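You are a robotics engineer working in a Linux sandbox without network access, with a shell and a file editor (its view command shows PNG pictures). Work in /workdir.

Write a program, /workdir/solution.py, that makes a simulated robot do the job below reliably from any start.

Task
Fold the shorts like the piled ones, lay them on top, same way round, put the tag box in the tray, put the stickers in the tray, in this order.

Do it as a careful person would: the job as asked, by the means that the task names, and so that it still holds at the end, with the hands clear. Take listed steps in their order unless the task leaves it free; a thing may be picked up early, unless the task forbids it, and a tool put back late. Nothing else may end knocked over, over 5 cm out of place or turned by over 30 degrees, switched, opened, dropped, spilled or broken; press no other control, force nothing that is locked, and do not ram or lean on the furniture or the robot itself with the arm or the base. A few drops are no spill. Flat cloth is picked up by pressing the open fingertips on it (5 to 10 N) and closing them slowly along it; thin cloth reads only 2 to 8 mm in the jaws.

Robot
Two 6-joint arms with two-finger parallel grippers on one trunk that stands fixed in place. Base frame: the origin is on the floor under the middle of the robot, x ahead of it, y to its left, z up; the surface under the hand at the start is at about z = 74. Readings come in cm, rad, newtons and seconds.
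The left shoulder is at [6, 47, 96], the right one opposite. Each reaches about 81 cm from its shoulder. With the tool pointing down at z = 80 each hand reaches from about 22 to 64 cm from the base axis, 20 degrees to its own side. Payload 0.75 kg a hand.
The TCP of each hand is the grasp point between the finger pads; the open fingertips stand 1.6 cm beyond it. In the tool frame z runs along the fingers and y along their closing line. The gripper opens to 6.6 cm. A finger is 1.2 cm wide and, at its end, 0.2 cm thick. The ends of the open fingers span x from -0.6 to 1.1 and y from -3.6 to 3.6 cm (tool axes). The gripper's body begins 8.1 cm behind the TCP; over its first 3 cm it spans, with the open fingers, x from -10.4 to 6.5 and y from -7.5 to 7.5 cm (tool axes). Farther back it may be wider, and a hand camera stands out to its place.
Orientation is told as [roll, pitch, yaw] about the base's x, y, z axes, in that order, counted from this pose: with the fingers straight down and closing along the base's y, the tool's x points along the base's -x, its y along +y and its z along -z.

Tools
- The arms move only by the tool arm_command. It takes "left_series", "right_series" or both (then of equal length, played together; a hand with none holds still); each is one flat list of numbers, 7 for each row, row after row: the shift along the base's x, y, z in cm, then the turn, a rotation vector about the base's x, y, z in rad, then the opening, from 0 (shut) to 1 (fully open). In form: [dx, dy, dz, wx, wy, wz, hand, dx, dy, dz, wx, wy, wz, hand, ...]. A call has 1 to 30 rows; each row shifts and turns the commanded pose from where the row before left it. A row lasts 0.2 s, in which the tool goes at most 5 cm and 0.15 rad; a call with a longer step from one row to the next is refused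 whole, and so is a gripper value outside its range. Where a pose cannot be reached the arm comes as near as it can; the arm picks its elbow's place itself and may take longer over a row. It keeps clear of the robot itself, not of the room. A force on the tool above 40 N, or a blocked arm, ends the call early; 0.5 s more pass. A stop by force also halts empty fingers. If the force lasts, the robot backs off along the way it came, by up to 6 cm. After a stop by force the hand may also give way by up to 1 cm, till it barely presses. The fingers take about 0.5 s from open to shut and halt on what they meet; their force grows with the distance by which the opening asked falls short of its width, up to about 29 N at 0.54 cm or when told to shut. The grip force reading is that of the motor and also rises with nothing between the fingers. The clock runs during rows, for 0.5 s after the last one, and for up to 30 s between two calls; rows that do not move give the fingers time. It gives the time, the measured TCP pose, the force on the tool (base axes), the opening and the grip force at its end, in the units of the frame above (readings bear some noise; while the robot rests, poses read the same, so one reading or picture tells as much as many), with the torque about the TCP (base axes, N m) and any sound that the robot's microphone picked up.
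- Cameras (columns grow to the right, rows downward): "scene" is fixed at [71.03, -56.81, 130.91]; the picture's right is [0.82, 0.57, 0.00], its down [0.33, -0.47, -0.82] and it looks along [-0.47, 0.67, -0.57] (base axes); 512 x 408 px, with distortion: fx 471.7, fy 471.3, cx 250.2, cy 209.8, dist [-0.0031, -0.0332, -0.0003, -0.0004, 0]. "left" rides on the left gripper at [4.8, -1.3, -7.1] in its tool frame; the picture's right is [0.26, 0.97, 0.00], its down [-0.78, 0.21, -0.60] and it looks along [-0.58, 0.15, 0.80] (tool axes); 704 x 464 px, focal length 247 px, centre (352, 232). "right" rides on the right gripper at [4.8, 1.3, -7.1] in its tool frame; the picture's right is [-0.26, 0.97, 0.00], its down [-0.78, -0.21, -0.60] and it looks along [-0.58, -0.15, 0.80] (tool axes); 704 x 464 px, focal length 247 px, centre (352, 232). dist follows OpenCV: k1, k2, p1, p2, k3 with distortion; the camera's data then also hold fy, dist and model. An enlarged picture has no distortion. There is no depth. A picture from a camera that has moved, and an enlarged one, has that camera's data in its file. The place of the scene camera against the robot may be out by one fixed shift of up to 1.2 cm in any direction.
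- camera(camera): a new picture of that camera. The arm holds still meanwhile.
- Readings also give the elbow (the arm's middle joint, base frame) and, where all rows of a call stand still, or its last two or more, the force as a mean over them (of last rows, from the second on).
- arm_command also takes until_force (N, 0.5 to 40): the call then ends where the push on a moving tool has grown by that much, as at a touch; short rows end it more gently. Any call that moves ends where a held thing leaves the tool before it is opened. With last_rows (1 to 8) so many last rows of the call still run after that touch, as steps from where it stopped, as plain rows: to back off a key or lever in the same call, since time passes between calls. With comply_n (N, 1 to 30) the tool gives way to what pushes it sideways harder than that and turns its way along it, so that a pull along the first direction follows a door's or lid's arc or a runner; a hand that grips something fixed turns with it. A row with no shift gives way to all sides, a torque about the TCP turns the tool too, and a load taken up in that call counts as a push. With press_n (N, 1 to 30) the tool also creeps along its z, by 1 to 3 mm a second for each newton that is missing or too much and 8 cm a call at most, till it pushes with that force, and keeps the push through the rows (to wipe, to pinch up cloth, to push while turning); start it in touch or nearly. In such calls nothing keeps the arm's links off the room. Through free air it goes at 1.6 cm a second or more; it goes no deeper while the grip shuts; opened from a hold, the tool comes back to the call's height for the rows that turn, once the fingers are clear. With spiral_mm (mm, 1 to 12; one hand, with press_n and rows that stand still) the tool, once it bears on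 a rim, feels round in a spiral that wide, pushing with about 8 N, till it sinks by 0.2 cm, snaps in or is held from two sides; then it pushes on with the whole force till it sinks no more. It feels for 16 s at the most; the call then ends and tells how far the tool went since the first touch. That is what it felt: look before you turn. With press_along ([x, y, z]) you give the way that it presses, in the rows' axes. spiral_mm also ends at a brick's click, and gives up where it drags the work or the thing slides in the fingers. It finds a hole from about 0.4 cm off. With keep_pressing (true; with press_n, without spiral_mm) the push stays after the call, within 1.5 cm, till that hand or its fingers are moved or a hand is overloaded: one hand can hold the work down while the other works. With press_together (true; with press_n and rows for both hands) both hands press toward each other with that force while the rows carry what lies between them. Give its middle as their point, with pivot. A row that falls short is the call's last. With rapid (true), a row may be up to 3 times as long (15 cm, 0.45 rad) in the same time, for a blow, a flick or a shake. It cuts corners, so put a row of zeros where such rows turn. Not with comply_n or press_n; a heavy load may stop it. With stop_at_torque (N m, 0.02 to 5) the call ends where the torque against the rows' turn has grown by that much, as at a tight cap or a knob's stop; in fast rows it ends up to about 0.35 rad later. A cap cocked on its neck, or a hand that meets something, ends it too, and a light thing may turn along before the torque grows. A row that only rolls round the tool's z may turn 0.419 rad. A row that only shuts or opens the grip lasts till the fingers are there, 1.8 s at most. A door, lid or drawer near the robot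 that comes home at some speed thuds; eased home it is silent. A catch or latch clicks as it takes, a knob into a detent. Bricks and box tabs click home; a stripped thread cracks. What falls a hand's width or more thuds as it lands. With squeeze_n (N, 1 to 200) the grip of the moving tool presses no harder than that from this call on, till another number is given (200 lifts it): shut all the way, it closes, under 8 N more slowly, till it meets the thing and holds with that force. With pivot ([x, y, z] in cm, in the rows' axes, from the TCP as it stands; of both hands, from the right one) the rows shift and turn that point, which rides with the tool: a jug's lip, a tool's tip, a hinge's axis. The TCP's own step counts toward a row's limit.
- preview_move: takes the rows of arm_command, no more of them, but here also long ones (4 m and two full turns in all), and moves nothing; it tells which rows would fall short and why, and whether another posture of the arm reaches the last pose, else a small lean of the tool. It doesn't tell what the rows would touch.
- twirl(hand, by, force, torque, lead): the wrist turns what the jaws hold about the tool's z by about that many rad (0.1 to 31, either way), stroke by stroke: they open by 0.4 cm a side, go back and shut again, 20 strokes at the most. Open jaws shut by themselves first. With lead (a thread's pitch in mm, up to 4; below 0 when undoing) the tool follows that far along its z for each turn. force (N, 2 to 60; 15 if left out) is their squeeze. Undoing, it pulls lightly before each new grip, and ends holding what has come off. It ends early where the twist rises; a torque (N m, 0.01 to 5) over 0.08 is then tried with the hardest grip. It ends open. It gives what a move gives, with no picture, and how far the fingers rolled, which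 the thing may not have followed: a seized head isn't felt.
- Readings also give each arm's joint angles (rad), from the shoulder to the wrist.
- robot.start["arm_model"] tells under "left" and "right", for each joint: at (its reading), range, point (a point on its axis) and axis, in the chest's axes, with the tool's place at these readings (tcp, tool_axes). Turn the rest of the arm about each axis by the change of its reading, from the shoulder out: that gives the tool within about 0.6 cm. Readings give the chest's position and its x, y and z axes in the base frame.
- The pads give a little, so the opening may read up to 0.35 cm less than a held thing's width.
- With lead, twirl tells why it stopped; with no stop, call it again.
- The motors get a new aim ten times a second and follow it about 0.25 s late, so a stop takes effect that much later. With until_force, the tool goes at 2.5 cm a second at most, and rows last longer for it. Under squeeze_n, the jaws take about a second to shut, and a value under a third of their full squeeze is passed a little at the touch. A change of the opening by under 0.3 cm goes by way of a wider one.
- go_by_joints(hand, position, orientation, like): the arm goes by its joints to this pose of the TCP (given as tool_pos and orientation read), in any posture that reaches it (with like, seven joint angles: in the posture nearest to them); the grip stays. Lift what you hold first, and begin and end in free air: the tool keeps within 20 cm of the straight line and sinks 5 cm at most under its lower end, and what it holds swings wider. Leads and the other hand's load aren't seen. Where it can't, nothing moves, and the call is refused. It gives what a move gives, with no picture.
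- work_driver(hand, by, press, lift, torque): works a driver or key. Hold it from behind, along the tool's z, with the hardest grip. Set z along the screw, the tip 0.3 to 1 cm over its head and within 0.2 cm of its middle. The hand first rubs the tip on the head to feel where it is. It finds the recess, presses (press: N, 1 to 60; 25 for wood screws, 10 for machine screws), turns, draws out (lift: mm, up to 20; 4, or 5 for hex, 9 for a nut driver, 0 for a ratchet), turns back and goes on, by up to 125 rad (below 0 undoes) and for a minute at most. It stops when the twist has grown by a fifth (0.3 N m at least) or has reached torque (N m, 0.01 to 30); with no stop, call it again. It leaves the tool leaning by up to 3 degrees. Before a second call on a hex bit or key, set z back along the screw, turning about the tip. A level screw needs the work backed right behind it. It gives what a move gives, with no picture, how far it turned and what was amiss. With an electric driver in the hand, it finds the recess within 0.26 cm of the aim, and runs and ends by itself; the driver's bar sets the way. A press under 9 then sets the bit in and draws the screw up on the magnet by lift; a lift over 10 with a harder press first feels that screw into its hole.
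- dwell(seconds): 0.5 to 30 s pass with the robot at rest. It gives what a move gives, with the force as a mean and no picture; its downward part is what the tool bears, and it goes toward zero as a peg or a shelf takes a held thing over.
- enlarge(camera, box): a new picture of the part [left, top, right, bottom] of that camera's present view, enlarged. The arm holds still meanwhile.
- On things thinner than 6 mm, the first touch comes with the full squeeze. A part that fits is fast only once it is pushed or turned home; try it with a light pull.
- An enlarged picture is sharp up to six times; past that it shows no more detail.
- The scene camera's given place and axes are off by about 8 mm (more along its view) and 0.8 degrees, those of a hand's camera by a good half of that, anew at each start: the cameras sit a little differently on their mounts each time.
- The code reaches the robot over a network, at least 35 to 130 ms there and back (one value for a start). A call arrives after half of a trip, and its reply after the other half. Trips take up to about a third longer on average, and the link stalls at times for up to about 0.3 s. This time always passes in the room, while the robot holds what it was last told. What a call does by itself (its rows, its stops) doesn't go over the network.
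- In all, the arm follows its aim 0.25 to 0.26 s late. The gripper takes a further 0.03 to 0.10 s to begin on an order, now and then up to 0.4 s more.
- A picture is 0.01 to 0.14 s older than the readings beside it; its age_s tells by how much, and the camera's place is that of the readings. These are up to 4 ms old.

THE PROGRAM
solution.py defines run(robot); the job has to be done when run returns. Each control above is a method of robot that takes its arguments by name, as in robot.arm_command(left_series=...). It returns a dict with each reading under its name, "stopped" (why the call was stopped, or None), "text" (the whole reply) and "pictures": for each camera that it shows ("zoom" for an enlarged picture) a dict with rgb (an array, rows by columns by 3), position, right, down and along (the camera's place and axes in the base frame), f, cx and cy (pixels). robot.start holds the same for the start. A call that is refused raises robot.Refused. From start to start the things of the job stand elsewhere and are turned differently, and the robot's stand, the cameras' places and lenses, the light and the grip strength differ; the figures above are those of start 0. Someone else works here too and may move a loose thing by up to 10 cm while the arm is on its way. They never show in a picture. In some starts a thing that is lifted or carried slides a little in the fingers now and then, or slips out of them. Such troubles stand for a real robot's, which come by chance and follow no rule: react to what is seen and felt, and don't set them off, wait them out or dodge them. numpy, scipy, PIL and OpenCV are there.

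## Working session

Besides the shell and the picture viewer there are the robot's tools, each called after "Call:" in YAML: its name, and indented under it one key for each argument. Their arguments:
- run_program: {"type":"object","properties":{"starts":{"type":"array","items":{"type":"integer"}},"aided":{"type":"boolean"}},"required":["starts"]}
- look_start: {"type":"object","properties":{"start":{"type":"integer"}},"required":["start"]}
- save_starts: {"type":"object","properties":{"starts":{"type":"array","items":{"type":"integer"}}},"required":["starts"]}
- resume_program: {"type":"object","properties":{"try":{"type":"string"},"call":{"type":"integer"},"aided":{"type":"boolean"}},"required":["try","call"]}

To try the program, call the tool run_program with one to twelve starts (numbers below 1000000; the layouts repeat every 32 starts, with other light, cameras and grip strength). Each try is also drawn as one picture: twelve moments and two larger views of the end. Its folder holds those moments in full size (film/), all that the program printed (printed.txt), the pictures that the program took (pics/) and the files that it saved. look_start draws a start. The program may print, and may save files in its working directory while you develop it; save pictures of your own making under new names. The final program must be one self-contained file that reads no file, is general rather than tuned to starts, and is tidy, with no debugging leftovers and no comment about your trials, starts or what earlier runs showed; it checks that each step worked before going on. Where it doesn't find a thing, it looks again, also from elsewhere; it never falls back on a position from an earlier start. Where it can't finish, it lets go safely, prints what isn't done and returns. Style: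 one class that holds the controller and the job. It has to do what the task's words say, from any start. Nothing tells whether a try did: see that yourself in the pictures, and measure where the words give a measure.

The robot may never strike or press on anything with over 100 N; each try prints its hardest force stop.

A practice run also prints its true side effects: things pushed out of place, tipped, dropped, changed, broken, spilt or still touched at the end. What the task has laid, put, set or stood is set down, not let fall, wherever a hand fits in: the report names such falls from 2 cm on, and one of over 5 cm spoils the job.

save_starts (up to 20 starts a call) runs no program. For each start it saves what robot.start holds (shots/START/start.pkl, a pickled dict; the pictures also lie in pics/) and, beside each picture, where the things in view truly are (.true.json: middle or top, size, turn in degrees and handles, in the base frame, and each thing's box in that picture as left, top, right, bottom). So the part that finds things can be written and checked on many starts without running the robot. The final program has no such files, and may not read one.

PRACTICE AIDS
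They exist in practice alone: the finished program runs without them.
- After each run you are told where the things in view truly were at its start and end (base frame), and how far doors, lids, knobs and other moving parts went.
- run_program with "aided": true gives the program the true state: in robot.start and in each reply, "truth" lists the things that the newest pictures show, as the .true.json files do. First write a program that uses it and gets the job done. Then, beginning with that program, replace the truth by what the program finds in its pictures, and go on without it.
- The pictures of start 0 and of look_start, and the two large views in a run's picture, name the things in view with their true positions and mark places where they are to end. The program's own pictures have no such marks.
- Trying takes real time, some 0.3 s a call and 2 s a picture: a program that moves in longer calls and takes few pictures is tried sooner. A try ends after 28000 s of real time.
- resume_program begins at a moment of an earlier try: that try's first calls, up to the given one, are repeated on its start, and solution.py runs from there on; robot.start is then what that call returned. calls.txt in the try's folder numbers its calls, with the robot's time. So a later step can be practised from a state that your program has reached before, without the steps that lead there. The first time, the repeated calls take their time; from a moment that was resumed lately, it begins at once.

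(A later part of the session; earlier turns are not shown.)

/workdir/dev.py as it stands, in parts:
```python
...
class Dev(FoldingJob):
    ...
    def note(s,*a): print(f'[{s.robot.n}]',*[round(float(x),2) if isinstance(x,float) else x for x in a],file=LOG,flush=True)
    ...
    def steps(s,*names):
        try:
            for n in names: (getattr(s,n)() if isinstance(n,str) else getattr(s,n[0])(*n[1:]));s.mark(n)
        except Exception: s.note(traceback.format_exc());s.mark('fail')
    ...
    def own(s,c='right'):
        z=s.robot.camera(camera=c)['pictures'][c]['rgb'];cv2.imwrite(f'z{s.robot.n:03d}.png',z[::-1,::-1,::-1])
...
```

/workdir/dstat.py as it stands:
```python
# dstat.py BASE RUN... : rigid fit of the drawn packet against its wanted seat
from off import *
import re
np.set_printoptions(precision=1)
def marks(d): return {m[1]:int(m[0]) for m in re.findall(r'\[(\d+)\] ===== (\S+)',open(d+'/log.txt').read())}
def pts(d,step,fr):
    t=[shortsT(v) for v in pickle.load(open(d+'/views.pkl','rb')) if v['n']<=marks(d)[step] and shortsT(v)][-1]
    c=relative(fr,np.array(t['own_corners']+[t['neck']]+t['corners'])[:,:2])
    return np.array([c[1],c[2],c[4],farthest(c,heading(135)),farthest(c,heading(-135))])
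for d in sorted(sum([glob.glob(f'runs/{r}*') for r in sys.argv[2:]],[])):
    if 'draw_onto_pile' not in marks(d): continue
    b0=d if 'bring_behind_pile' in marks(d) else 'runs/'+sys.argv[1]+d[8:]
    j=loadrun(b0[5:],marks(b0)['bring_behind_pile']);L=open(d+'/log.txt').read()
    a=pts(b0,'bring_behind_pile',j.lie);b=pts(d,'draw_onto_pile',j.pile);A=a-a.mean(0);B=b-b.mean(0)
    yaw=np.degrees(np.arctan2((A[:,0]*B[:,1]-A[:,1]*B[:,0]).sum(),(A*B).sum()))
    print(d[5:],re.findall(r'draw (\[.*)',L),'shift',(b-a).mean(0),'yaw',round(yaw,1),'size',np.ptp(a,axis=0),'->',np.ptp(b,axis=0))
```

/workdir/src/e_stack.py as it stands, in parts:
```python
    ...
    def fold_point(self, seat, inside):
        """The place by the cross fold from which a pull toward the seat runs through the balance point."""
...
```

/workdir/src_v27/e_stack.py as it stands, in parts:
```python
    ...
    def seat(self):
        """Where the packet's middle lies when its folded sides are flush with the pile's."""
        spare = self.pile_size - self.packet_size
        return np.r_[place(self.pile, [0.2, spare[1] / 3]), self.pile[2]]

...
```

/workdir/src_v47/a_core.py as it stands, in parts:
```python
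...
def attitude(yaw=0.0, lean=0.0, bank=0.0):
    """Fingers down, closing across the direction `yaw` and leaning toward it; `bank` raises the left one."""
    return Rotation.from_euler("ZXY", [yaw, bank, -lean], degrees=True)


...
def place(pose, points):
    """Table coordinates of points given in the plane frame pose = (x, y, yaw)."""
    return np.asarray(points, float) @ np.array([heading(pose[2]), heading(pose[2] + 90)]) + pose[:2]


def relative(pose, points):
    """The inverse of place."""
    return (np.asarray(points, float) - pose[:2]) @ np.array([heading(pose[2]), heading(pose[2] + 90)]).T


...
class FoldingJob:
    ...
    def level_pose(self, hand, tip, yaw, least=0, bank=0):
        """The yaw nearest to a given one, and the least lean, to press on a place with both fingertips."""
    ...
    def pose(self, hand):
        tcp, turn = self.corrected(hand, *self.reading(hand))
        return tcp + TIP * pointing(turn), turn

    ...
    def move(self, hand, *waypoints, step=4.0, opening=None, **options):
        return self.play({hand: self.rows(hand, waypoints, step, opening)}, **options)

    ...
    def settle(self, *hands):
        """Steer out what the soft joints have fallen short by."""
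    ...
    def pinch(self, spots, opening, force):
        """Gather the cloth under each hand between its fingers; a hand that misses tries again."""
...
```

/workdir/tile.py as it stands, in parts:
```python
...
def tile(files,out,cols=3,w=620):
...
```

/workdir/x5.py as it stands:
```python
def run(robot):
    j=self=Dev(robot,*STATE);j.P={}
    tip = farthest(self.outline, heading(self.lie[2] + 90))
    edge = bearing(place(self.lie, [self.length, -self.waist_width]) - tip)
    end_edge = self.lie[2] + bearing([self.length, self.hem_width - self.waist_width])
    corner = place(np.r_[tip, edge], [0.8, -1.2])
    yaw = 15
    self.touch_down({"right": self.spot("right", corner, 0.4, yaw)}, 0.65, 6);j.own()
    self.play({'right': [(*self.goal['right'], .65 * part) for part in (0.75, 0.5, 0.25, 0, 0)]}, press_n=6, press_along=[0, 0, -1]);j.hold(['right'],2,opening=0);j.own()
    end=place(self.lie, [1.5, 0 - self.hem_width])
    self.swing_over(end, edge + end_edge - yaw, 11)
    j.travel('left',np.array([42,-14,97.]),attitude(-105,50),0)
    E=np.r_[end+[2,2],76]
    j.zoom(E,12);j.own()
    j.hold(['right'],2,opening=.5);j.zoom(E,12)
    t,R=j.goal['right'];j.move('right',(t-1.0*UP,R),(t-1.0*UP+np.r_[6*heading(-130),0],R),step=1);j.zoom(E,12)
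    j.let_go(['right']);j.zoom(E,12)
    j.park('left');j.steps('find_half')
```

View /workdir/view/t.png

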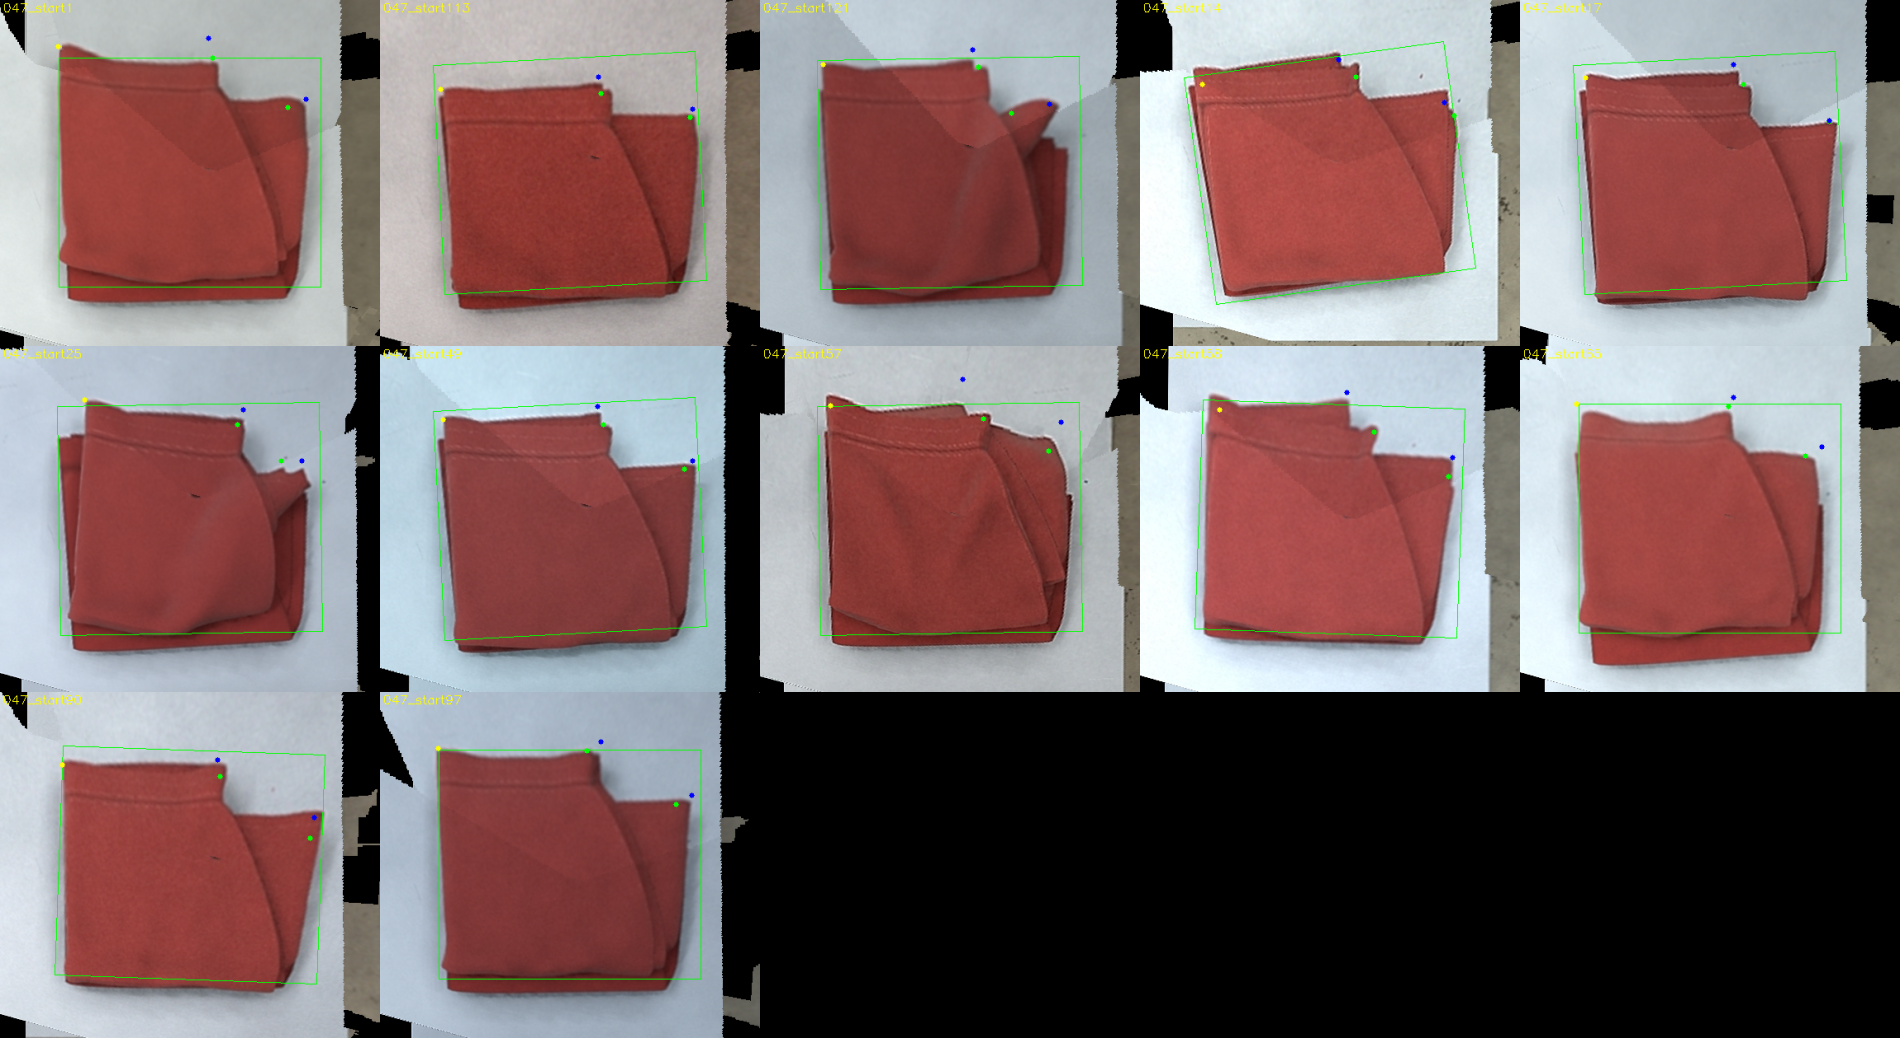

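```bash
cd /workdir && for k in 25 121 57 1; do echo == $k; awk '/===== bring_behind_pile/{f=1} f' runs/047_start$k/log.txt | cut -c1-140 | head -22; grep "shift\|pile again" runs/047_start$k/log.txt|tail -2; done
```

```text
== 25
[252] ===== bring_behind_pile 389.1
[252] draw [-11.4   1.8] -67.46 33
[253]   . r tip [ 68.9 -75.6  76.2] goal [ 68.1 -75.1  77.2] F [-7.6, 1.8, 10.4] w 5.95  
[254]   . r tip [ 68.3 -75.2  75.9] goal [ 68.1 -75.1  77.2] F [14.5, -5.1, 3.7] w 5.93  
[255]   . r tip [ 67.8 -74.8  75.9] goal [ 68.1 -75.1  77.2] F [15.7, -5.4, -1.5] w 5.93  
[256]   . r tip [ 67.6 -74.7  75.9] goal [ 68.1 -75.1  77.2] F [3.6, -0.4, -2.1] w 5.95  
[257]   . r tip [ 68.3 -74.8  75.7] goal [ 68.1 -75.1  75.7] F [-4.4, 2.5, 6.7] w 5.95 8 
[258]   . r tip [ 68.4 -74.9  75.5] goal [ 68.1 -75.1  75.5] F [-4.7, 3.1, 8.1] w 5.93 8 
[259]   . r tip [ 68.5 -74.8  75.4] goal [ 68.1 -75.1  75.4] F [-10.5, 4.8, 10.7] w 5.95 8 
[260]   . r tip [ 68.4 -74.9  75.4] goal [ 68.4 -74.9  75.4] F [-7.7, 2.3, 2.3] w 4.06 8 stopped in row 1 (right hand): the force on the too
[260] STOP stopped in row 1 (right hand): the force on the tool passed its limit at 40 N (the readings are from after the stop); the command
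[261]   . r tip [ 68.9 -74.9  75.2] goal [ 68.4 -74.9  75.2] F [-6.4, 2.6, 10.8] w 4.06 8  stops so far: 1, the hardest at 40 N
[262]   . r tip [ 68.9 -74.9  75.2] goal [ 68.4 -74.9  75.2] F [-7.2, 3.6, 11.3] w 4.06 8  stops so far: 1, the hardest at 40 N
[263]   . r tip [ 69.4 -74.8  75.5] goal [ 68.4 -74.9  75.5] F [-4.1, 2.0, 9.5] w 0.91 8  stops so far: 1, the hardest at 40 N
[264]   . r tip [ 69.5 -74.8  75.4] goal [ 68.4 -74.9  75.5] F [11.2, -3.4, 9.2] w 0.91   stops so far: 1, the hardest at 40 N
[265]   . r tip [ 68.6 -74.6  81.1] goal [ 68.6 -74.8  84. ] F [-7.6, 1.7, -2.3] w 0.75   stops so far: 1, the hardest at 40 N
[266]   . r tip [ 68.6 -74.6  81.8] goal [ 68.6 -74.8  84. ] F [0.0, 0.2, -4.4] w 0.75   stops so far: 1, the hardest at 40 N
[267]   . r tip [ 68.5 -74.7  82.9] goal [ 68.6 -74.8  84. ] F [3.3, -0.3, -6.4] w 0.75   stops so far: 1, the hardest at 40 N
[268]   . r tip [ 68.7 -74.7  83.9] goal [ 68.6 -74.8  84. ] F [20.7, -3.9, -5.8] w 0.75   stops so far: 1, the hardest at 40 N
[269]   . r tip [ 41.1 -74.6  81.4] goal [ 40.6 -74.3  79.2] F [8.5, -1.1, -5.5] w 0.75   stops so far: 1, the hardest at 40 N
[270]   . r tip [ 40.9 -74.6  81. ] goal [ 40.6 -74.3  79.2] F [1.9, -0.7, 2.4] w 0.75   stops so far: 1, the hardest at 40 N
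[271]   . r tip [ 40.6 -74.4  79.4] goal [ 40.6 -74.3  79.2] F [-2.4, 1.0, 5.4] w 0.78   stops so far: 1, the hardest at 40 N
[234] pile again [ 49.7 -76.5   0.1]
[252] shift [ 79.9 -76.4   0.1] got [-0.4 -0.3  0.9]
== 121
[265] ===== bring_behind_pile 390.4
[265] draw [-11.5   2. ] -67.71 33
[266]   . r tip [ 68.8 -75.8  76.2] goal [ 68.  -75.5  77.2] F [-6.7, 3.0, 12.1] w 5.92  
[267]   . r tip [ 68.2 -75.5  76. ] goal [ 68.  -75.5  77.2] F [12.7, -3.3, 7.1] w 5.87  
[268]   . r tip [ 67.6 -75.2  75.9] goal [ 68.  -75.5  77.2] F [1.4, 0.1, 0.8] w 5.91  
[269]   . r tip [ 67.4 -75.3  76.2] goal [ 68.  -75.5  77.2] F [-6.3, 2.5, -1.4] w 5.97  
[270]   . r tip [ 68.  -75.5  75.7] goal [ 68.  -75.5  75.7] F [-7.6, 2.4, 8.9] w 5.93 8 
[271]   . r tip [ 68.1 -75.5  75.6] goal [ 68.  -75.5  75.6] F [-7.9, 3.9, 10.4] w 5.92 8 
[272]   . r tip [ 68.1 -75.5  75.5] goal [ 68.  -75.5  75.5] F [-8.6, 3.5, 10.2] w 5.93 8 
[273]   . r tip [ 68.2 -75.5  75.4] goal [ 68.  -75.5  75.4] F [-9.0, 3.9, 11.1] w 5.92 8 
[274]   . r tip [ 68.5 -75.8  75.4] goal [ 68.  -75.5  75.4] F [1.2, 0.8, 11.0] w 0.93 8 
[275]   . r tip [ 68.6 -75.8  75.4] goal [ 68.  -75.5  75.4] F [-5.1, 2.5, 11.5] w 0.92  
[276]   . r tip [ 67.2 -75.7  80.3] goal [ 67.7 -75.8  83.9] F [-2.8, 0.9, -2.6] w 0.75  
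[277]   . r tip [ 67.6 -75.8  82.3] goal [ 67.7 -75.8  83.9] F [3.2, -0.2, -2.6] w 0.75  
[278]   . r tip [ 67.7 -75.8  82.7] goal [ 67.7 -75.8  83.9] F [20.4, -4.9, -5.0] w 0.75  
[279]   . r tip [ 67.7 -75.8  83.4] goal [ 67.7 -75.8  83.9] F [9.7, -2.7, -5.0] w 0.75  
[280]   . r tip [ 40.1 -74.7  81. ] goal [ 39.8 -74.8  79.1] F [8.1, -2.3, -5.0] w 0.75  
[281]   . r tip [ 40.  -74.8  80.4] goal [ 39.8 -74.8  79.1] F [-0.1, 0.8, 2.9] w 0.75  
[282]   . r tip [ 39.8 -74.9  79.5] goal [ 39.8 -74.8  79.1] F [-0.4, 2.5, 3.1] w 0.76  
[283]   . r tip [ 39.8 -74.8  79.3] goal [ 39.8 -74.8  79.1] F [-4.0, 1.2, 6.0] w 0.76  
[284]   . r tip [ 39.7 -75.   79.2] goal [ 39.8 -74.8  79.1] F [-0.7, 1.4, 2.3] w 3.25  
[285]   . r tip [ 36.5 -74.6  79. ] goal [ 36.3 -74.8  79.4] F [6.6, -1.5, -2.2] w 3.29  
[246] pile again [ 49.8 -76.5  -0.1]
[265] shift [ 80.2 -76.5  -0.1] got [-0.7 -0.8  0.9]
== 57
[246] ===== bring_behind_pile 377.2
[246] draw [-11.8   1.8] -73.05 34
[247]   . r tip [ 68.2 -75.1  76.8] goal [ 67.3 -75.4  77.2] F [-6.5, 3.7, 14.6] w 5.93  
[248]   . r tip [ 67.9 -75.1  76.6] goal [ 67.3 -75.4  77.2] F [14.2, -3.4, 7.3] w 5.85  
[249]   . r tip [ 67.3 -75.   76.5] goal [ 67.3 -75.4  77.2] F [15.5, -3.0, 5.6] w 5.85  
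[250]   . r tip [ 67.1 -75.   76.4] goal [ 67.3 -75.4  77.2] F [0.1, 2.2, 4.8] w 5.88  
[251]   . r tip [ 67.3 -75.1  76.4] goal [ 67.3 -75.4  76.4] F [-0.4, 1.8, 9.3] w 5.93 8 
[252]   . r tip [ 67.  -75.8  75.4] goal [ 67.3 -75.4  75.4] F [-8.9, 4.9, 10.1] w 0.39 8 
[253]   . r tip [ 67.  -75.8  75.4] goal [ 67.3 -75.4  75.4] F [-8.4, 3.8, 10.7] w 0.39  
[254]   . r tip [ 64.6 -76.2  80.2] goal [ 66.1 -75.8  84.1] F [9.3, -2.3, -5.6] w 0.36  
[255]   . r tip [ 66.2 -76.1  83.7] goal [ 66.1 -75.8  84.1] F [-13.7, 3.5, -0.1] w 0.36  
[256]   . r tip [ 65.7 -75.9  82.4] goal [ 66.1 -75.8  84.1] F [19.3, -4.4, -3.1] w 0.36  
[257]   . r tip [ 66.3 -75.9  84.4] goal [ 66.1 -75.8  84.1] F [-4.8, 0.9, -3.1] w 0.36  
[258]   . r tip [ 39.3 -75.   80.8] goal [ 38.5 -75.1  79.3] F [8.0, -3.0, -4.5] w 0.36  
[259]   . r tip [ 39.  -75.2  80.6] goal [ 38.5 -75.1  79.3] F [3.0, 0.0, 2.0] w 0.36  
[260]   . r tip [ 38.7 -75.2  79.7] goal [ 38.5 -75.1  79.3] F [2.9, 0.1, 2.5] w 0.36  
[261]   . r tip [ 38.5 -75.1  79.3] goal [ 38.5 -75.1  79.3] F [-0.2, 1.2, 4.3] w 0.36  
[262]   . r tip [ 38.  -75.3  79.1] goal [ 38.5 -75.1  79.3] F [-3.3, 1.7, 2.6] w 3.28  
[263]   . r tip [ 34.5 -75.1  78.8] goal [ 35.  -75.1  79.6] F [6.9, -2.4, -4.1] w 3.28  
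[264]   . r tip [ 34.3 -75.2  78.7] goal [ 35.  -75.1  79.6] F [4.7, -2.1, -5.1] w 5.28  
[265]   . r tip [ 34.2 -73.4  88.2] goal [ 34.9 -73.4  89. ] F [0.1, -0.3, -4.2] w 5.28  
[266]   . r tip [ 49.6 -66.2 107.5] goal [ 50.1 -65.9 108. ] F [-8.8, 4.0, -4.5] w 0.0  
[228] pile again [ 49.8 -76.6  -0.1]
[246] shift [ 80.1 -76.6  -0.1] got [-1.  -0.7 -0.5]
== 1
[251] ===== bring_behind_pile 391.7
[251] draw [-11.5   1.7] -58.75 39
[252]   . r tip [ 69.8 -77.6  76.9] goal [ 68.9 -77.3  77.2] F [-5.9, 3.5, 13.7] w 5.88  
[253]   . r tip [ 69.5 -77.5  76.6] goal [ 68.9 -77.3  77.2] F [14.5, -6.0, 6.5] w 5.82  
[254]   . r tip [ 68.8 -77.1  76.5] goal [ 68.9 -77.3  77.2] F [13.2, -5.0, 6.4] w 5.82  
[255]   . r tip [ 68.6 -77.1  76.6] goal [ 68.9 -77.3  77.2] F [-3.0, 2.1, 5.3] w 5.85  
[256]   . r tip [ 68.7 -77.2  76.6] goal [ 68.9 -77.3  76.6] F [-8.3, 4.2, 10.1] w 5.88 8 
[257]   . r tip [ 68.7 -77.3  75.3] goal [ 68.9 -77.3  75.3] F [-6.4, 3.2, 10.7] w 0.53 8 
[258]   . r tip [ 68.7 -77.3  75.3] goal [ 68.9 -77.3  75.3] F [-4.0, 2.6, 10.2] w 0.53  
[259]   . r tip [ 67.2 -77.2  82. ] goal [ 67.9 -77.3  83.9] F [-14.0, 3.8, 1.1] w 0.34  
[260]   . r tip [ 67.7 -77.4  83.5] goal [ 67.9 -77.3  83.9] F [3.0, -1.0, 0.1] w 0.34  
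[261]   . r tip [ 67.4 -77.2  81.9] goal [ 67.9 -77.3  83.9] F [18.7, -6.0, -4.1] w 0.34  
[262]   . r tip [ 67.8 -77.2  83.2] goal [ 67.9 -77.3  83.9] F [3.5, -0.4, -5.7] w 0.34  
[263]   . r tip [ 41.1 -75.6  80.8] goal [ 40.5 -76.   79.1] F [6.8, -2.2, -5.6] w 0.34  
[264]   . r tip [ 41.  -76.1  80.4] goal [ 40.5 -76.   79.1] F [3.7, 0.2, 3.1] w 0.34  
[265]   . r tip [ 40.6 -76.1  79.4] goal [ 40.5 -76.   79.1] F [2.8, 1.4, 3.5] w 0.34  
[266]   . r tip [ 40.5 -76.1  79.1] goal [ 40.5 -76.   79.1] F [0.2, 2.8, 5.4] w 0.34  
[267]   . r tip [ 40.  -76.4  78.9] goal [ 40.5 -76.   79.1] F [-0.9, 0.5, 2.5] w 3.33  
[268]   . r tip [ 36.2 -76.4  78.4] goal [ 37.  -76.   79.4] F [5.3, -2.6, -5.3] w 3.33  
[269]   . r tip [ 36.2 -76.4  78.4] goal [ 37.  -76.   79.4] F [2.5, -2.2, -4.9] w 5.32  
[270]   . r tip [ 35.6 -74.4  87.6] goal [ 36.7 -74.1  88.7] F [0.5, -1.1, -4.8] w 5.32  
[271]   . r tip [ 50.4 -67.2 107.2] goal [ 51.  -67.  107.9] F [-5.7, 3.5, -2.9] w 0.0  
[232] pile again [ 51.2 -77.9  -0.9]
[251] shift [ 81.4 -78.4  -0.9] got [-0.9 -0.1  3.2]
```

```bash
cd /workdir && cat gfit.py; for r in 038 039 043 044 045; do python3 dstat.py $r $r; done | sed "s/\['//;s/'\]//" | awk '{print}' | cut -c1-120
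```

```text
exec(open('nfit.py').read().split('rows=[]')[0])
rows=[]
for d in sorted(sum([glob.glob(f'runs/{r}*') for r in sys.argv[2:]],[])):
    if 'draw_onto_pile' not in marks(d) or 'bring_behind_pile' not in marks(d): continue
    j=loadrun(d[5:],marks(d)['bring_behind_pile']);L=open(d+'/log.txt').read()
    y,l=map(float,re.search(r'draw \[.*\] (\S+) (\S+)',L).groups());L=L[L.index('draw ['):]
    R=[(A_(m[0]),A_(m[1]),float(m[2]),m[3]) for m in re.findall(r'r tip \[(.*?)\] goal \[(.*?)\].* w (\S+) (8?)',L)]
    i=max(i for i,r in enumerate(R) if r[3]);g=[r for r in R[:i] if r[2]>5.5][-1]
    (p,_),(q,z)=allp(d,'bring_behind_pile',j.lie),allp(d,'draw_onto_pile',j.pile);D=q[:5]-p[:5]
    rows.append([int(d[5:8]),int(d[14:])%32,y-j.lie[2]+90,l,j.lie[2]-j.pile[2],(g[0]-g[1])[0],(R[i][0]-g[1])[0],R[i][2]*10,R[i+2][2]*10,*(D[3]-D[2]),D[1,0],D[4,0]])
X=np.array(rows);print('run k hyaw lean lieyaw dx_open dx_shut grip lifted Bshift hemdx neckdx')
for r in X[np.argsort(X[:,3])]:
    if r[3]>=int(sys.argv[1]): print(' '.join(f'{v:.0f}' if i<4 else f'{v:.1f}' for i,v in enumerate(r)))
n=X[X[:,3]<30]
if len(n): print('near',n.mean(0),n.std(0),n.min(0),sep='\n')
038_start64 [-12.5   2. ] -94.04 10 shift [-0.6 -1.1] yaw -1.9 size [26.3 30.5] -> [26.4 30.7]
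038_start66 [-12.1   1.9] -89.52 0 shift [-0.6  0.2] yaw -0.6 size [28.4 31. ] -> [28.9 29.3]
038_start67 [-11.8   2.1] -90.83 0 shift [-0.3 -0.6] yaw -2.0 size [26.6 29. ] -> [27.7 29.1]
038_start70 [-12.4   1.8] -87.96 5 shift [-0.2 -1.1] yaw -0.4 size [26.7 30.2] -> [26.7 29.7]
038_start71 [-11.9   1.8] -86.17 0 shift [-0.6 -0.9] yaw 0.9 size [27.1 30.4] -> [26.4 29.6]
038_start76 [-12.2   2. ] -84.01 10 shift [-0.9 -0.8] yaw -2.9 size [27.5 30.7] -> [28.  30.1]
038_start83 [-12.2   2. ] -86.46 25 shift [ 0.6 -0.4] yaw 1.4 size [27.9 31.3] -> [27.  29.9]
038_start85 [-12.1   2.1] -82.89 0 shift [-0.3 -0.5] yaw -3.9 size [25.3 30.3] -> [27.5 30.2]
038_start89 [-12.2   2.1] -62.55 40 shift [ 0.3 -0.6] yaw 1.3 size [28.6 30.7] -> [28.4 30.4]
038_start94 [-12.5   2. ] -84.72 35 shift [-0.3  0.6] yaw 2.9 size [28.6 31.2] -> [29.7 30.8]
039_start34 [-12.1   2. ] -89.91 0 shift [-0.2 -0.1] yaw -3.5 size [27.8 29.7] -> [29.9 29. ]
039_start53 [-11.9   1.9] -82.6 0 shift [-0.1 -0.3] yaw -0.7 size [27.6 30.2] -> [27.2 28.8]
039_start58 [-12.4   1.9] -72.03 43 shift [-0.9 -0.6] yaw -1.1 size [28.7 30.5] -> [28.4 27.3]
039_start65 [-12.1   1.9] -49.91 42 shift [ 0.1 -0.2] yaw -2.7 size [27.7 30.7] -> [25.8 29.7]
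039_start68 [-12.4   2. ] -84.11 26 shift [0.3 0.9] yaw 1.3 size [26.9 31.3] -> [27.2 30.5]
039_start69 [-12.3   2.1] -92.62 3 shift [-0.2 -0.3] yaw -1.8 size [25.9 30.8] -> [26.6 30.3]
039_start75 [-11.9   1.7] -91.12 0 shift [ 0.1 -0.6] yaw -0.5 size [27.1 32. ] -> [26.4 31. ]
039_start79 [-12.5   2.2] -80.23 42 shift [-0.5  0.4] yaw 1.2 size [28.7 29.3] -> [28.4 28.2]
039_start81 [-12.2   2.2] -72.45 42 shift [ 1.6 -0.3] yaw 0.4 size [27.4 30.6] -> [28.5 29.3]
039_start86 [-12.3   2.1] -92.55 6 shift [ 0.1 -0.4] yaw -2.9 size [27.4 30.6] -> [28.3 29.5]
039_start89 [-12.1   2. ] -62.53 42 shift [0.4 0.4] yaw 6.4 size [28.1 30.4] -> [27.3 29.2]
039_start91 [-12.4   2.1] -88.61 19 shift [0.9 0.2] yaw 2.1 size [29.7 31.1] -> [28.4 29.2]
043_start115 [-11.6   2. ] -86.25 36 shift [0.4 0.3] yaw 0.5 size [28.4 32.4] -> [28.5 31.6]
043_start122 [-12.3   2.1] -71.44 47 shift [-0.3  0.6] yaw 3.2 size [27.8 30.2] -> [27.4 28.1]
043_start124 [-12.2   1.6] -89.55 0 shift [ 1.  -1.7] yaw -0.4 size [28.9 31.3] -> [27.  31.1]
043_start33 [-11.5   1.9] -49.86 44 shift [1.9 0. ] yaw -0.9 size [27. 31.] -> [27.1 28.5]
043_start40 [-11.6   1.7] -86.45 0 shift [-0.5 -1. ] yaw -4.2 size [27.5 29.2] -> [27.6 29.2]
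043_start42 [-11.8   2.2] -83.08 22 shift [-1.   0.5] yaw 0.3 size [29.  31.5] -> [28.3 29.7]
043_start46 [-11.9   1.6] -74.6 38 shift [-0.7 -0.3] yaw -1.5 size [27.7 30.6] -> [27.4 29.6]
043_start47 [-11.9   1.8] -75.87 38 shift [0.3 0.6] yaw 3.3 size [27.5 30.5] -> [27.  27.4]
043_start48 [-11.6   1.9] -95.59 0 shift [-0.5 -0.8] yaw -2.1 size [27.5 28.3] -> [27.3 28.1]
043_start56 [-11.7   2. ] -88.32 32 shift [-0.7  0.8] yaw -0.6 size [27.8 32. ] -> [27.7 31.1]
043_start62 [-11.8   1.8] -80.44 35 shift [-0.4  0.6] yaw 1.6 size [28.1 32. ] -> [27.5 30.8]
043_start98 [-11.5   2. ] -89.73 0 shift [-0.5 -0.1] yaw -1.0 size [27.8 30.4] -> [27.7 28. ]
044_start122 [-11.8   1.7] -62.82 45 shift [3.2 0.7] yaw -3.4 size [28.6 34.4] -> [30.8 30.6]
044_start36 [-11.8   1.6] -80.12 29 shift [ 0.5 -0.1] yaw -1.2 size [27.  33.2] -> [26.6 31.8]
044_start37 [-12.1   1.6] -93.23 15 shift [-0.7  0.3] yaw 1.2 size [28.4 34.2] -> [27.3 33.2]
044_start41 [-11.9   1.3] -92.91 19 shift [-0.5 -0.1] yaw -0.3 size [29.3 34.5] -> [29.2 32.6]
044_start44 [-11.8   1.9] -83.59 11 shift [ 0.4 -0.3] yaw 1.3 size [27.6 32.7] -> [27.3 31.2]
044_start47 [-11.8   1.7] -75.78 38 shift [0.2 0.6] yaw 2.5 size [28.3 32.4] -> [26.6 30.4]
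044_start57 [-11.8   1.2] -62.34 46 shift [0.2 1.1] yaw 9.0 size [27.8 35.2] -> [27.4 33.9]
044_start59 [-11.6   1.6] -88.26 23 shift [0.1 0.6] yaw 1.8 size [28.3 32.7] -> [28.7 31.7]
044_start61 [-11.4   1.7] -72.51 42 shift [-0.  -0.5] yaw -3.1 size [26.7 32.2] -> [26.2 31.3]
045_start122 [-12.2   1.7] -64.89 42 shift [-0.9  1.4] yaw 0.3 size [28.1 31.2] -> [27.5 29. ]
045_start35 [-11.6   1.9] -90.85 0 shift [-0.1  0.3] yaw 1.6 size [28.7 32.9] -> [27.2 31. ]
045_start38 [-11.9   1.9] -88.46 6 shift [-0.2 -0.1] yaw -1.3 size [27.6 32.4] -> [28.2 30.8]
045_start39 [-11.6   1.9] -85.61 0 shift [-0.4  0.3] yaw -0.2 size [27.4 32.4] -> [26.7 31.3]
045_start43 [-11.5   1.7] -90.6 0 shift [0.1 0.4] yaw 1.2 size [27.3 32.7] -> [26.7 31.2]
045_start45 [-11.6   1.9] -89.71 0 shift [-0.4 -0.4] yaw -2.1 size [26.2 31.6] -> [27.3 31.3]
045_start49 [-11.7   1.9] -69.18 42 shift [2.5 0.3] yaw -6.2 size [27.3 32.2] -> [30.4 31.2]
045_start50 [-12.    2.1] -88.58 0 shift [-0.3  0.5] yaw -0.9 size [29.2 32.1] -> [28.6 30.2]
045_start54 [-11.8   2. ] -92.29 10 shift [ 0.2 -0.3] yaw 0.7 size [28.8 32. ] -> [28.6 29.7]
045_start57 [-11.7   1.6] -61.48 46 shift [-0.6  0.1] yaw -0.8 size [27.8 32.1] -> [25.6 31.1]
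045_start63 [-12.1   1.9] -90.36 11 shift [1.  0.1] yaw 2.4 size [28.  32.4] -> [27.1 30.1]
```

```bash
cd /workdir && cat mk3.py x4.py; diff src_v45/e_stack.py src/e_stack.py; cat off.py
```

```text
# mk3.py experiment.py RUN step : states of all starts of RUN after step, keyed by the right tool's reading
import sys,pickle,glob,re
s=''.join(open(f).read() for f in sorted(glob.glob('src/[a-y]_*.py')))+open('dev.py').read()
S={}
for d in sorted(glob.glob(f'runs/{sys.argv[2]}_*')):
    m=re.search(r'\[(\d+)\] ===== '+sys.argv[3]+r' (\S+)',open(d+'/log.txt').read())
    if m: S[float(m[2])]=(int(d.split('start')[1]),open(f'{d}/state{m[1]}.pkl','rb').read().hex(),int(m[1]));print(d[5:],m[1],end='; ')
s+=f"STATES={S}\ndef resumed(robot):\n    k,*st=STATES[min(STATES,key=lambda t:abs(t-robot.start['time_s']))]\n    return Dev(robot,*st),k\n"
s+=open(sys.argv[1]).read()
compile(s,'solution.py','exec');open('solution.py','w').write(s)
used=set(re.findall(r'self\.(\w+)',s));have=set(re.findall(r'def (\w+)',s))|{n for l in s.split('\n') if ' = ' in l for n in re.findall(r'self\.(\w+)',l.split(' = ')[0])}
print('undefined:',used-have-{'P'},len(s))
def run(robot):
    j,k=resumed(robot);j.P=dict()
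    j.steps(('spread_packet',1.6),('spread_packet',-1.6))
40,50d39
<     def grip_fold(self, seat, layers=0.5):
<         """Pinch the cross fold, nearer to its edge if not all layers come between the fingers; gives yaw and lean."""
<         inside = 2.1 if self.distance("right", self.fold_point(seat, 0)) > 62 else 1.6
<         for nearer in (0, 0.6):
<             start = self.fold_point(seat, inside - nearer)
<             yaw, lean = self.level_pose("right", start, self.lie[2] - 90)
<             self.pinch({"right": (start, attitude(yaw, lean))}, 0.9, 8)
<             if nearer or self.width("right") > layers:
<                 return yaw, lean
<             self.let_go(["right"], 0.9)
< 
53c42,45
<         yaw, lean = self.grip_fold(seat)
---
>         inside, bank = (2.1, 10) if self.distance("right", self.fold_point(seat, 0)) > 62 else (1.6, 0)
>         start = self.fold_point(seat, inside)
>         yaw, lean = self.level_pose("right", start, self.lie[2] - 90, bank=bank)
>         self.pinch({"right": (start, attitude(yaw, lean, bank))}, 0.9, 8)
import pickle,glob,cv2,numpy as np,json,sys
np.set_printoptions(precision=2,suppress=True,linewidth=170)
exec(''.join(open(f).read() for f in sorted(glob.glob('/workdir/src/[a-y]_*.py'))))
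class Rb:
    def __init__(s,k): s.start=pickle.load(open(f'/workdir/shots/{k%32}/start.pkl','rb'))
from tile import tile
def loadrun(name,n=None):
    k=int(name.split('start')[1]);j=FoldingJob(Rb(k));d=f'/workdir/runs/{name}/'
    S=sorted(glob.glob(d+'state*.pkl'),key=lambda f:int(f.split('state')[1][:-4]))
    j.__dict__.update(pickle.load(open(S[-1] if n is None else d+f'state{n}.pkl','rb')));j.note=print
    j.V=pickle.load(open(d+'views.pkl','rb'));j.dir=d;return j
def getview(j,v):
    s=v['sensitivity'];w=j.snap(v['hand'],dict(v,rgb=cv2.imread(j.dir+f"v{v['n']:03d}_{v['hand']}.png")[...,::-1].copy()));w['sensitivity']=s
    if 'tool' in v: w['tool']=v['tool'];w['open']=v['open']
    else:
        p=j.robot.start['pictures'][v['hand']];t,R=j.reading(v['hand']);A=lambda q:np.array([q['right'],q['down'],q['along']]).T;D=Rotation.from_matrix(A(v)@A(p).T)
        w['tool']=(v['position']+D.apply(t-p['position']),D*R);w['open']=(w['labels'][330:400,340:364]!=0).mean()>.3 or w['smooth'][240:300,345:360].max(2).mean()>80
    return w
def ortho(j,views,c,size=(60,60),h=1,s=7,label=''):
    X,Y=np.meshgrid(c[0]+size[0]/2-np.arange(int(size[0]*s))/s,c[1]+size[1]/2-np.arange(int(size[1]*s))/s,indexing='ij')
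    out=np.zeros(X.shape+(3,),np.uint8);done=np.zeros(X.shape,bool)
    for v in views:
        v=getview(j,v) if 'rgb' not in v else v;uv=np.clip(j.project(v,np.stack([X,Y,X*0+74+h],-1)),-9,9999).astype(np.float32)
        im=cv2.remap(v['rgb'],uv,None,cv2.INTER_CUBIC);ok=cv2.remap(cv2.erode(cv2.morphologyEx((v['labels']>0).astype(np.uint8),cv2.MORPH_CLOSE,np.ones((9,9))),np.ones((7,7))),uv,None,cv2.INTER_NEAREST)>0
        out[ok&~done]=im[ok&~done];done|=ok
    out=out[...,::-1].copy();cv2.putText(out,label,(3,14),0,0.5,(0,255,255),1)
    return out,lambda P:np.int32(np.c_[(c[1]+size[1]/2-np.array(P)[:,1])*s,(c[0]+size[0]/2-np.array(P)[:,0])*s])
def shortsT(v): return ([t for t in v['truth'] if 'own_corners' in t] or [None])[0]
```

```bash
cd /workdir && cat > x4.py <<'E'
def draw_packet(self, seat):
    P=self.P
    start = self.fold_point(seat, P['inside'])
    yaw, lean = self.level_pose("right", start, self.lie[2] - 90, bank=P['bank'])
    self.note('draw',relative(self.lie,start[:2]),yaw,lean)
    self.pinch({"right": (start, attitude(yaw, lean, P['bank']))}, P['open'], 8)
    if P['pics']: self.own()
    start = self.pose("right")[0][:2]
    way = place(seat, relative(self.lie, start)) - start
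    turn = attitude(seat[2] - 88.5 + P['q'] * (yaw + 90 - self.lie[2]) - 0.08 * lean, lean+P['dl'])
    high, low = self.table + self.pile_height + np.array([P['high'], 1.8])
    self.move("right",(np.r_[start+0.03*way,high],turn),step=1.2);self.settle('right')
    for part,level in[(0.03,high),(0.2,high),(P['a'], high),((P['a']+P['b'])/2,(high+low)/2), (P['b'], low), (1, low)]:
        self.move("right", (np.r_[start + part * way, level], turn), step=1.2)
        if P['pics']: self.own()
    self.settle('right')
    return True
Dev.draw_packet=draw_packet
def run(robot):
    j,k=resumed(robot);j.P=dict(inside=2.1,bank=10,open=0.9,q=0.4,dl=0,high=6.6,a=0.35,b=0.6,pics=1)
    j.steps('draw_onto_pile')
E
python3 mk3.py x4.py 047 bring_behind_pile
```

```text
047_start1 251; 047_start113 268; 047_start121 265; 047_start14 247; 047_start17 241; 047_start25 252; 047_start49 245; 047_start57 246; 047_start58 211; 047_start65 248; 047_start90 252; 047_start97 253; undefined: set() 1001449
```

Call:
resume_program:
  try: "047_start121"
  call: 265
  aided: true

```text
start 121: the program ran to its end; ended at 438 s after 42 calls; force stops 0; side effects: none; picture: runs/048_start121/film.png
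truly, at the start (base frame, cm): red shorts middle [53.8, -28.0, 74.3], its own corners (two of the hem, then the upper outer ends) [[30.0, 3.7, 74.6], [30.0, -59.7, 74.6], [78.0, -47.8, 74.7], [77.9, -8.5, 75.1]], the middle of its top edge [78.0, -28.0, 74.2], 100% lying open; tag box middle [38.6, 24.1, 75.4], turned 49.0 degrees; order tray top [53.0, 16.0, 74.4], turned -90.0 degrees; stickers middle [38.6, 11.6, 75.3], turned -79.0 degrees; tray middle [53.0, 16.0, 76.0], turned -90.0 degrees
truly, at the end (base frame, cm): red shorts middle [49.4, -74.7, 78.5], its own corners (two of the hem, then the upper outer ends) [[53.5, -89.1, 77.3], [56.6, -92.4, 77.1], [65.4, -79.1, 77.2], [62.8, -80.4, 78.9]], the middle of its top edge [63.2, -61.6, 79.4], 28% lying open; tag box middle [38.6, 24.1, 75.4], turned 49.0 degrees; order tray top [53.0, 16.0, 74.4], turned -90.0 degrees; stickers middle [38.6, 11.6, 75.3], turned -79.0 degrees; folded red shorts middle [49.5, -76.9, 76.4], turned -87.0 degrees; folded red shorts middle [48.9, -78.1, 74.8], turned -89.0 degrees
```

```bash
cd /workdir; cat tile.py; cat > zs.py <<'E'
import sys,glob,cv2
from tile import tile
ims=[]
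for r in sys.argv[2:]:
    for f in sorted(glob.glob(f'runs/{r}*/z*.png')):
        im=cv2.imread(f);cv2.putText(im,f[5:],(3,20),0,0.7,(0,255,255),2);ims.append(im)
tile(ims,'view/t.png',int(sys.argv[1]),480)
E
python3 zs.py 4 048
```

```text
import sys,cv2,numpy as np,os
def tile(files,out,cols=3,w=620):
    ims=[]
    for f in files:
        im=cv2.imread(f) if isinstance(f,str) else f
        if isinstance(f,str) and ("_left" in f or "_right" in f): im=im[::-1,::-1].copy()
        im=cv2.resize(im,(w,int(im.shape[0]*w/im.shape[1])),interpolation=cv2.INTER_AREA)
        if isinstance(f,str): cv2.putText(im,'/'.join(f.split('/')[1:2]+f.split('/')[-1:]),(4,14),0,0.45,(0,255,255),1)
        ims.append(im)
    h=max(i.shape[0] for i in ims)
    ims=[np.pad(i,((0,h-i.shape[0]),(0,0),(0,0))) for i in ims]
    while len(ims)%cols: ims.append(ims[0]*0)
    cv2.imwrite(out,np.vstack([np.hstack(ims[i:i+cols]) for i in range(0,len(ims),cols)]))
if __name__=='__main__':
    tile(sys.argv[3:],'view/t.png',int(sys.argv[1]),int(sys.argv[2]))
```

View /workdir/view/t.png

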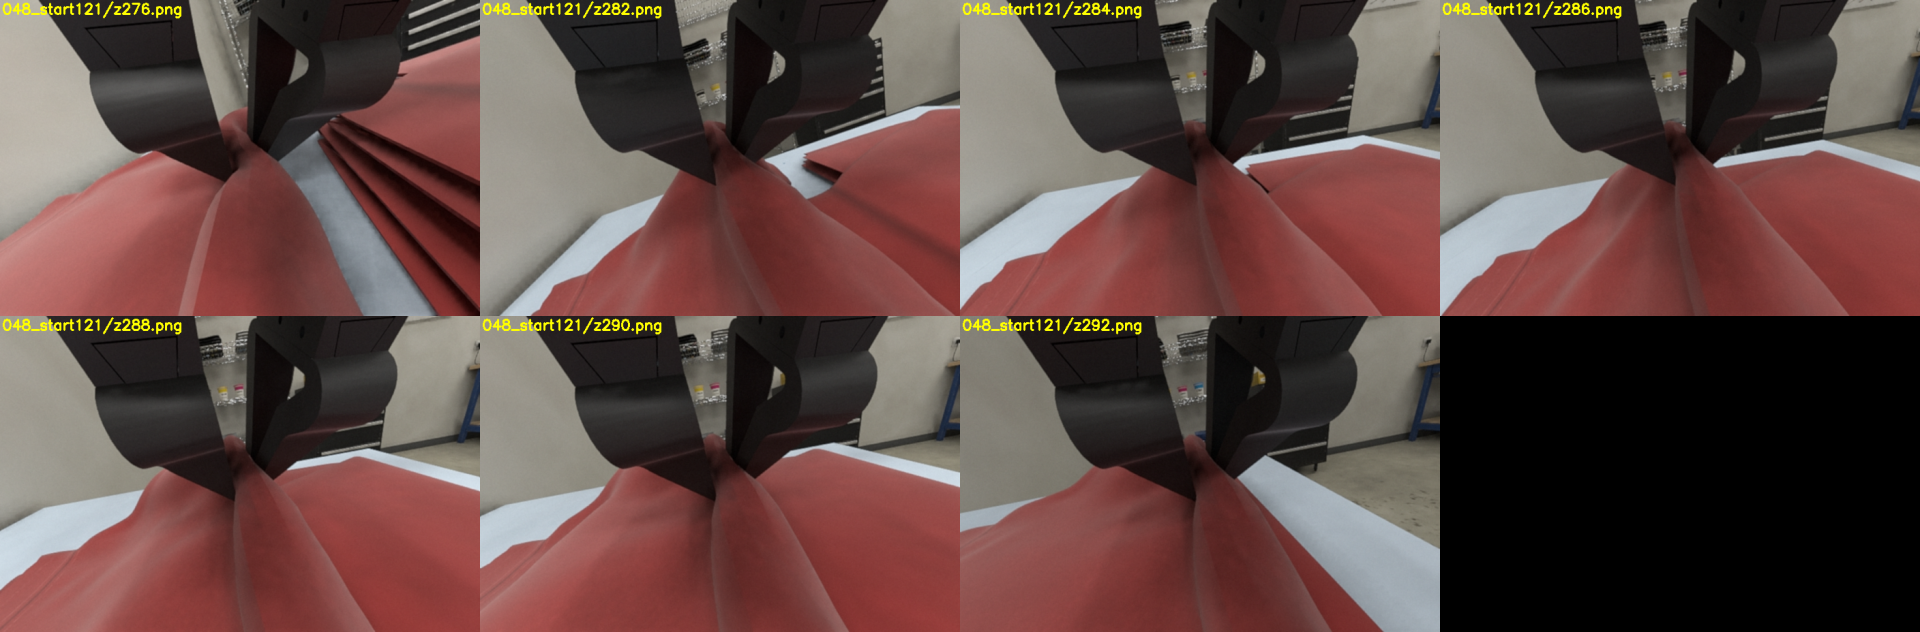

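```bash
cd /workdir && cat > x4.py <<'E'
def draw_packet(self, seat):
    P=self.P
    start = self.fold_point(seat, P['inside'])
    yaw, lean = self.level_pose("right", start, self.lie[2] - 90, bank=P['bank'])
    self.note('draw',relative(self.lie,start[:2]),yaw,lean)
    self.pinch({"right": (start, attitude(yaw, lean, P['bank']))}, P['open'], 8)
    start = self.pose("right")[0][:2]
    way = place(seat, relative(self.lie, start)) - start
    y=seat[2] - 88.5 + P['q'] * (yaw + 90 - self.lie[2]) - 0.08 * lean
    high, low = self.table + self.pile_height + np.array([P['high'], 1.8])
    W=[(np.r_[start + part * way, level], attitude(y+dy,lean+dl)) for part,level,dl,dy in[(0.03,high,P['dl'],P['dy']),(P['a'], high,P['dl'],P['dy']),(P['b'], low,0,0), (1, low,0,0)]]
    self.move("right",W[0],step=1.2);self.settle('right')
    self.move("right",*W[1:],step=1.2);self.settle('right')
    return True
Dev.draw_packet=draw_packet
def run(robot):
    j,k=resumed(robot);j.P=dict(inside=2.1,bank=10,open=0.9,q=0.4,dl=0,dy=0,high=6.6,a=0.35,b=0.6);j.P.update(VAR);j.note('VAR',VAR)
    j.steps('draw_onto_pile')
E
cat > var.sh <<'E'
cp x4.py x5.py; echo "VAR=dict($1)" >> x5.py; python3 mk3.py x5.py ${2:-047} bring_behind_pile >/dev/null
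E
sh var.sh "a=0.55,b=0.75"
```

```text
(no output)
```

Call:
resume_program:
  try: "047_start121"
  call: 265
  aided: true

```text
start 121: the program ran to its end; ended at 439 s after 30 calls; force stops 0; side effects: none; picture: runs/049_start121/film.png
truly, at the start (base frame, cm): red shorts middle [53.8, -28.0, 74.3], its own corners (two of the hem, then the upper outer ends) [[30.0, 3.7, 74.6], [30.0, -59.7, 74.6], [78.0, -47.8, 74.7], [77.9, -8.5, 75.1]], the middle of its top edge [78.0, -28.0, 74.2], 100% lying open; tag box middle [38.6, 24.1, 75.4], turned 49.0 degrees; order tray top [53.0, 16.0, 74.4], turned -90.0 degrees; stickers middle [38.6, 11.6, 75.3], turned -79.0 degrees; tray middle [53.0, 16.0, 76.0], turned -90.0 degrees
truly, at the end (base frame, cm): red shorts middle [49.6, -74.8, 78.5], its own corners (two of the hem, then the upper outer ends) [[54.6, -87.2, 77.9], [56.2, -92.1, 77.2], [65.5, -79.7, 77.1], [63.1, -80.8, 78.8]], the middle of its top edge [63.7, -62.0, 79.2], 27% lying open; tag box middle [38.6, 24.1, 75.4], turned 49.0 degrees; order tray top [53.0, 16.0, 74.4], turned -90.0 degrees; stickers middle [38.6, 11.6, 75.3], turned -79.0 degrees; folded red shorts middle [49.5, -76.9, 76.4], turned -86.0 degrees; folded red shorts middle [48.9, -78.1, 74.8], turned -89.0 degrees
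```

```bash
cd /workdir && sh var.sh "dl=12"
```

```text
(no output)
```

Call:
resume_program:
  try: "047_start121"
  call: 265
  aided: true

```text
start 121: the program ran to its end; ended at 433 s after 30 calls; force stops 0; side effects: none; picture: runs/050_start121/film.png
truly, at the start (base frame, cm): red shorts middle [53.8, -28.0, 74.3], its own corners (two of the hem, then the upper outer ends) [[30.0, 3.7, 74.6], [30.0, -59.7, 74.6], [78.0, -47.8, 74.7], [77.9, -8.5, 75.1]], the middle of its top edge [78.0, -28.0, 74.2], 100% lying open; tag box middle [38.6, 24.1, 75.4], turned 49.0 degrees; order tray top [53.0, 16.0, 74.4], turned -90.0 degrees; stickers middle [38.6, 11.6, 75.3], turned -79.0 degrees; tray middle [53.0, 16.0, 76.0], turned -90.0 degrees
truly, at the end (base frame, cm): red shorts middle [49.5, -74.8, 78.6], its own corners (two of the hem, then the upper outer ends) [[57.0, -85.0, 78.9], [58.1, -89.1, 77.4], [65.1, -80.4, 77.3], [62.6, -81.2, 79.0]], the middle of its top edge [63.8, -62.6, 79.3], 26% lying open; tag box middle [38.6, 24.1, 75.4], turned 49.0 degrees; order tray top [53.0, 16.0, 74.4], turned -90.0 degrees; stickers middle [38.6, 11.6, 75.3], turned -79.0 degrees; folded red shorts middle [49.4, -76.9, 76.4], turned -86.0 degrees; folded red shorts middle [48.9, -78.1, 74.8], turned -89.0 degrees
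```

```bash
cd /workdir && sh var.sh "bank=0"
```

```text
(no output)
```

Call:
resume_program:
  try: "047_start121"
  call: 265
  aided: true

```text
start 121: the program ran to its end; ended at 431 s after 29 calls; force stops 0; side effects: none; picture: runs/051_start121/film.png
truly, at the start (base frame, cm): red shorts middle [53.8, -28.0, 74.3], its own corners (two of the hem, then the upper outer ends) [[30.0, 3.7, 74.6], [30.0, -59.7, 74.6], [78.0, -47.8, 74.7], [77.9, -8.5, 75.1]], the middle of its top edge [78.0, -28.0, 74.2], 100% lying open; tag box middle [38.6, 24.1, 75.4], turned 49.0 degrees; order tray top [53.0, 16.0, 74.4], turned -90.0 degrees; stickers middle [38.6, 11.6, 75.3], turned -79.0 degrees; tray middle [53.0, 16.0, 76.0], turned -90.0 degrees
truly, at the end (base frame, cm): red shorts middle [50.5, -73.8, 78.3], its own corners (two of the hem, then the upper outer ends) [[56.0, -85.6, 78.4], [57.8, -90.4, 76.1], [65.7, -77.9, 74.4], [63.6, -79.4, 76.8]], the middle of its top edge [63.3, -60.6, 76.0], 26% lying open; tag box middle [38.6, 24.1, 75.4], turned 49.0 degrees; order tray top [53.0, 16.0, 74.4], turned -90.0 degrees; stickers middle [38.6, 11.6, 75.3], turned -79.0 degrees; folded red shorts middle [45.6, -76.6, 76.4], turned -83.0 degrees; folded red shorts middle [45.2, -77.5, 74.8], turned -86.0 degrees
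```

```bash
cd /workdir && sh var.sh "high=10,a=0.45,b=0.72"
```

```text
(no output)
```

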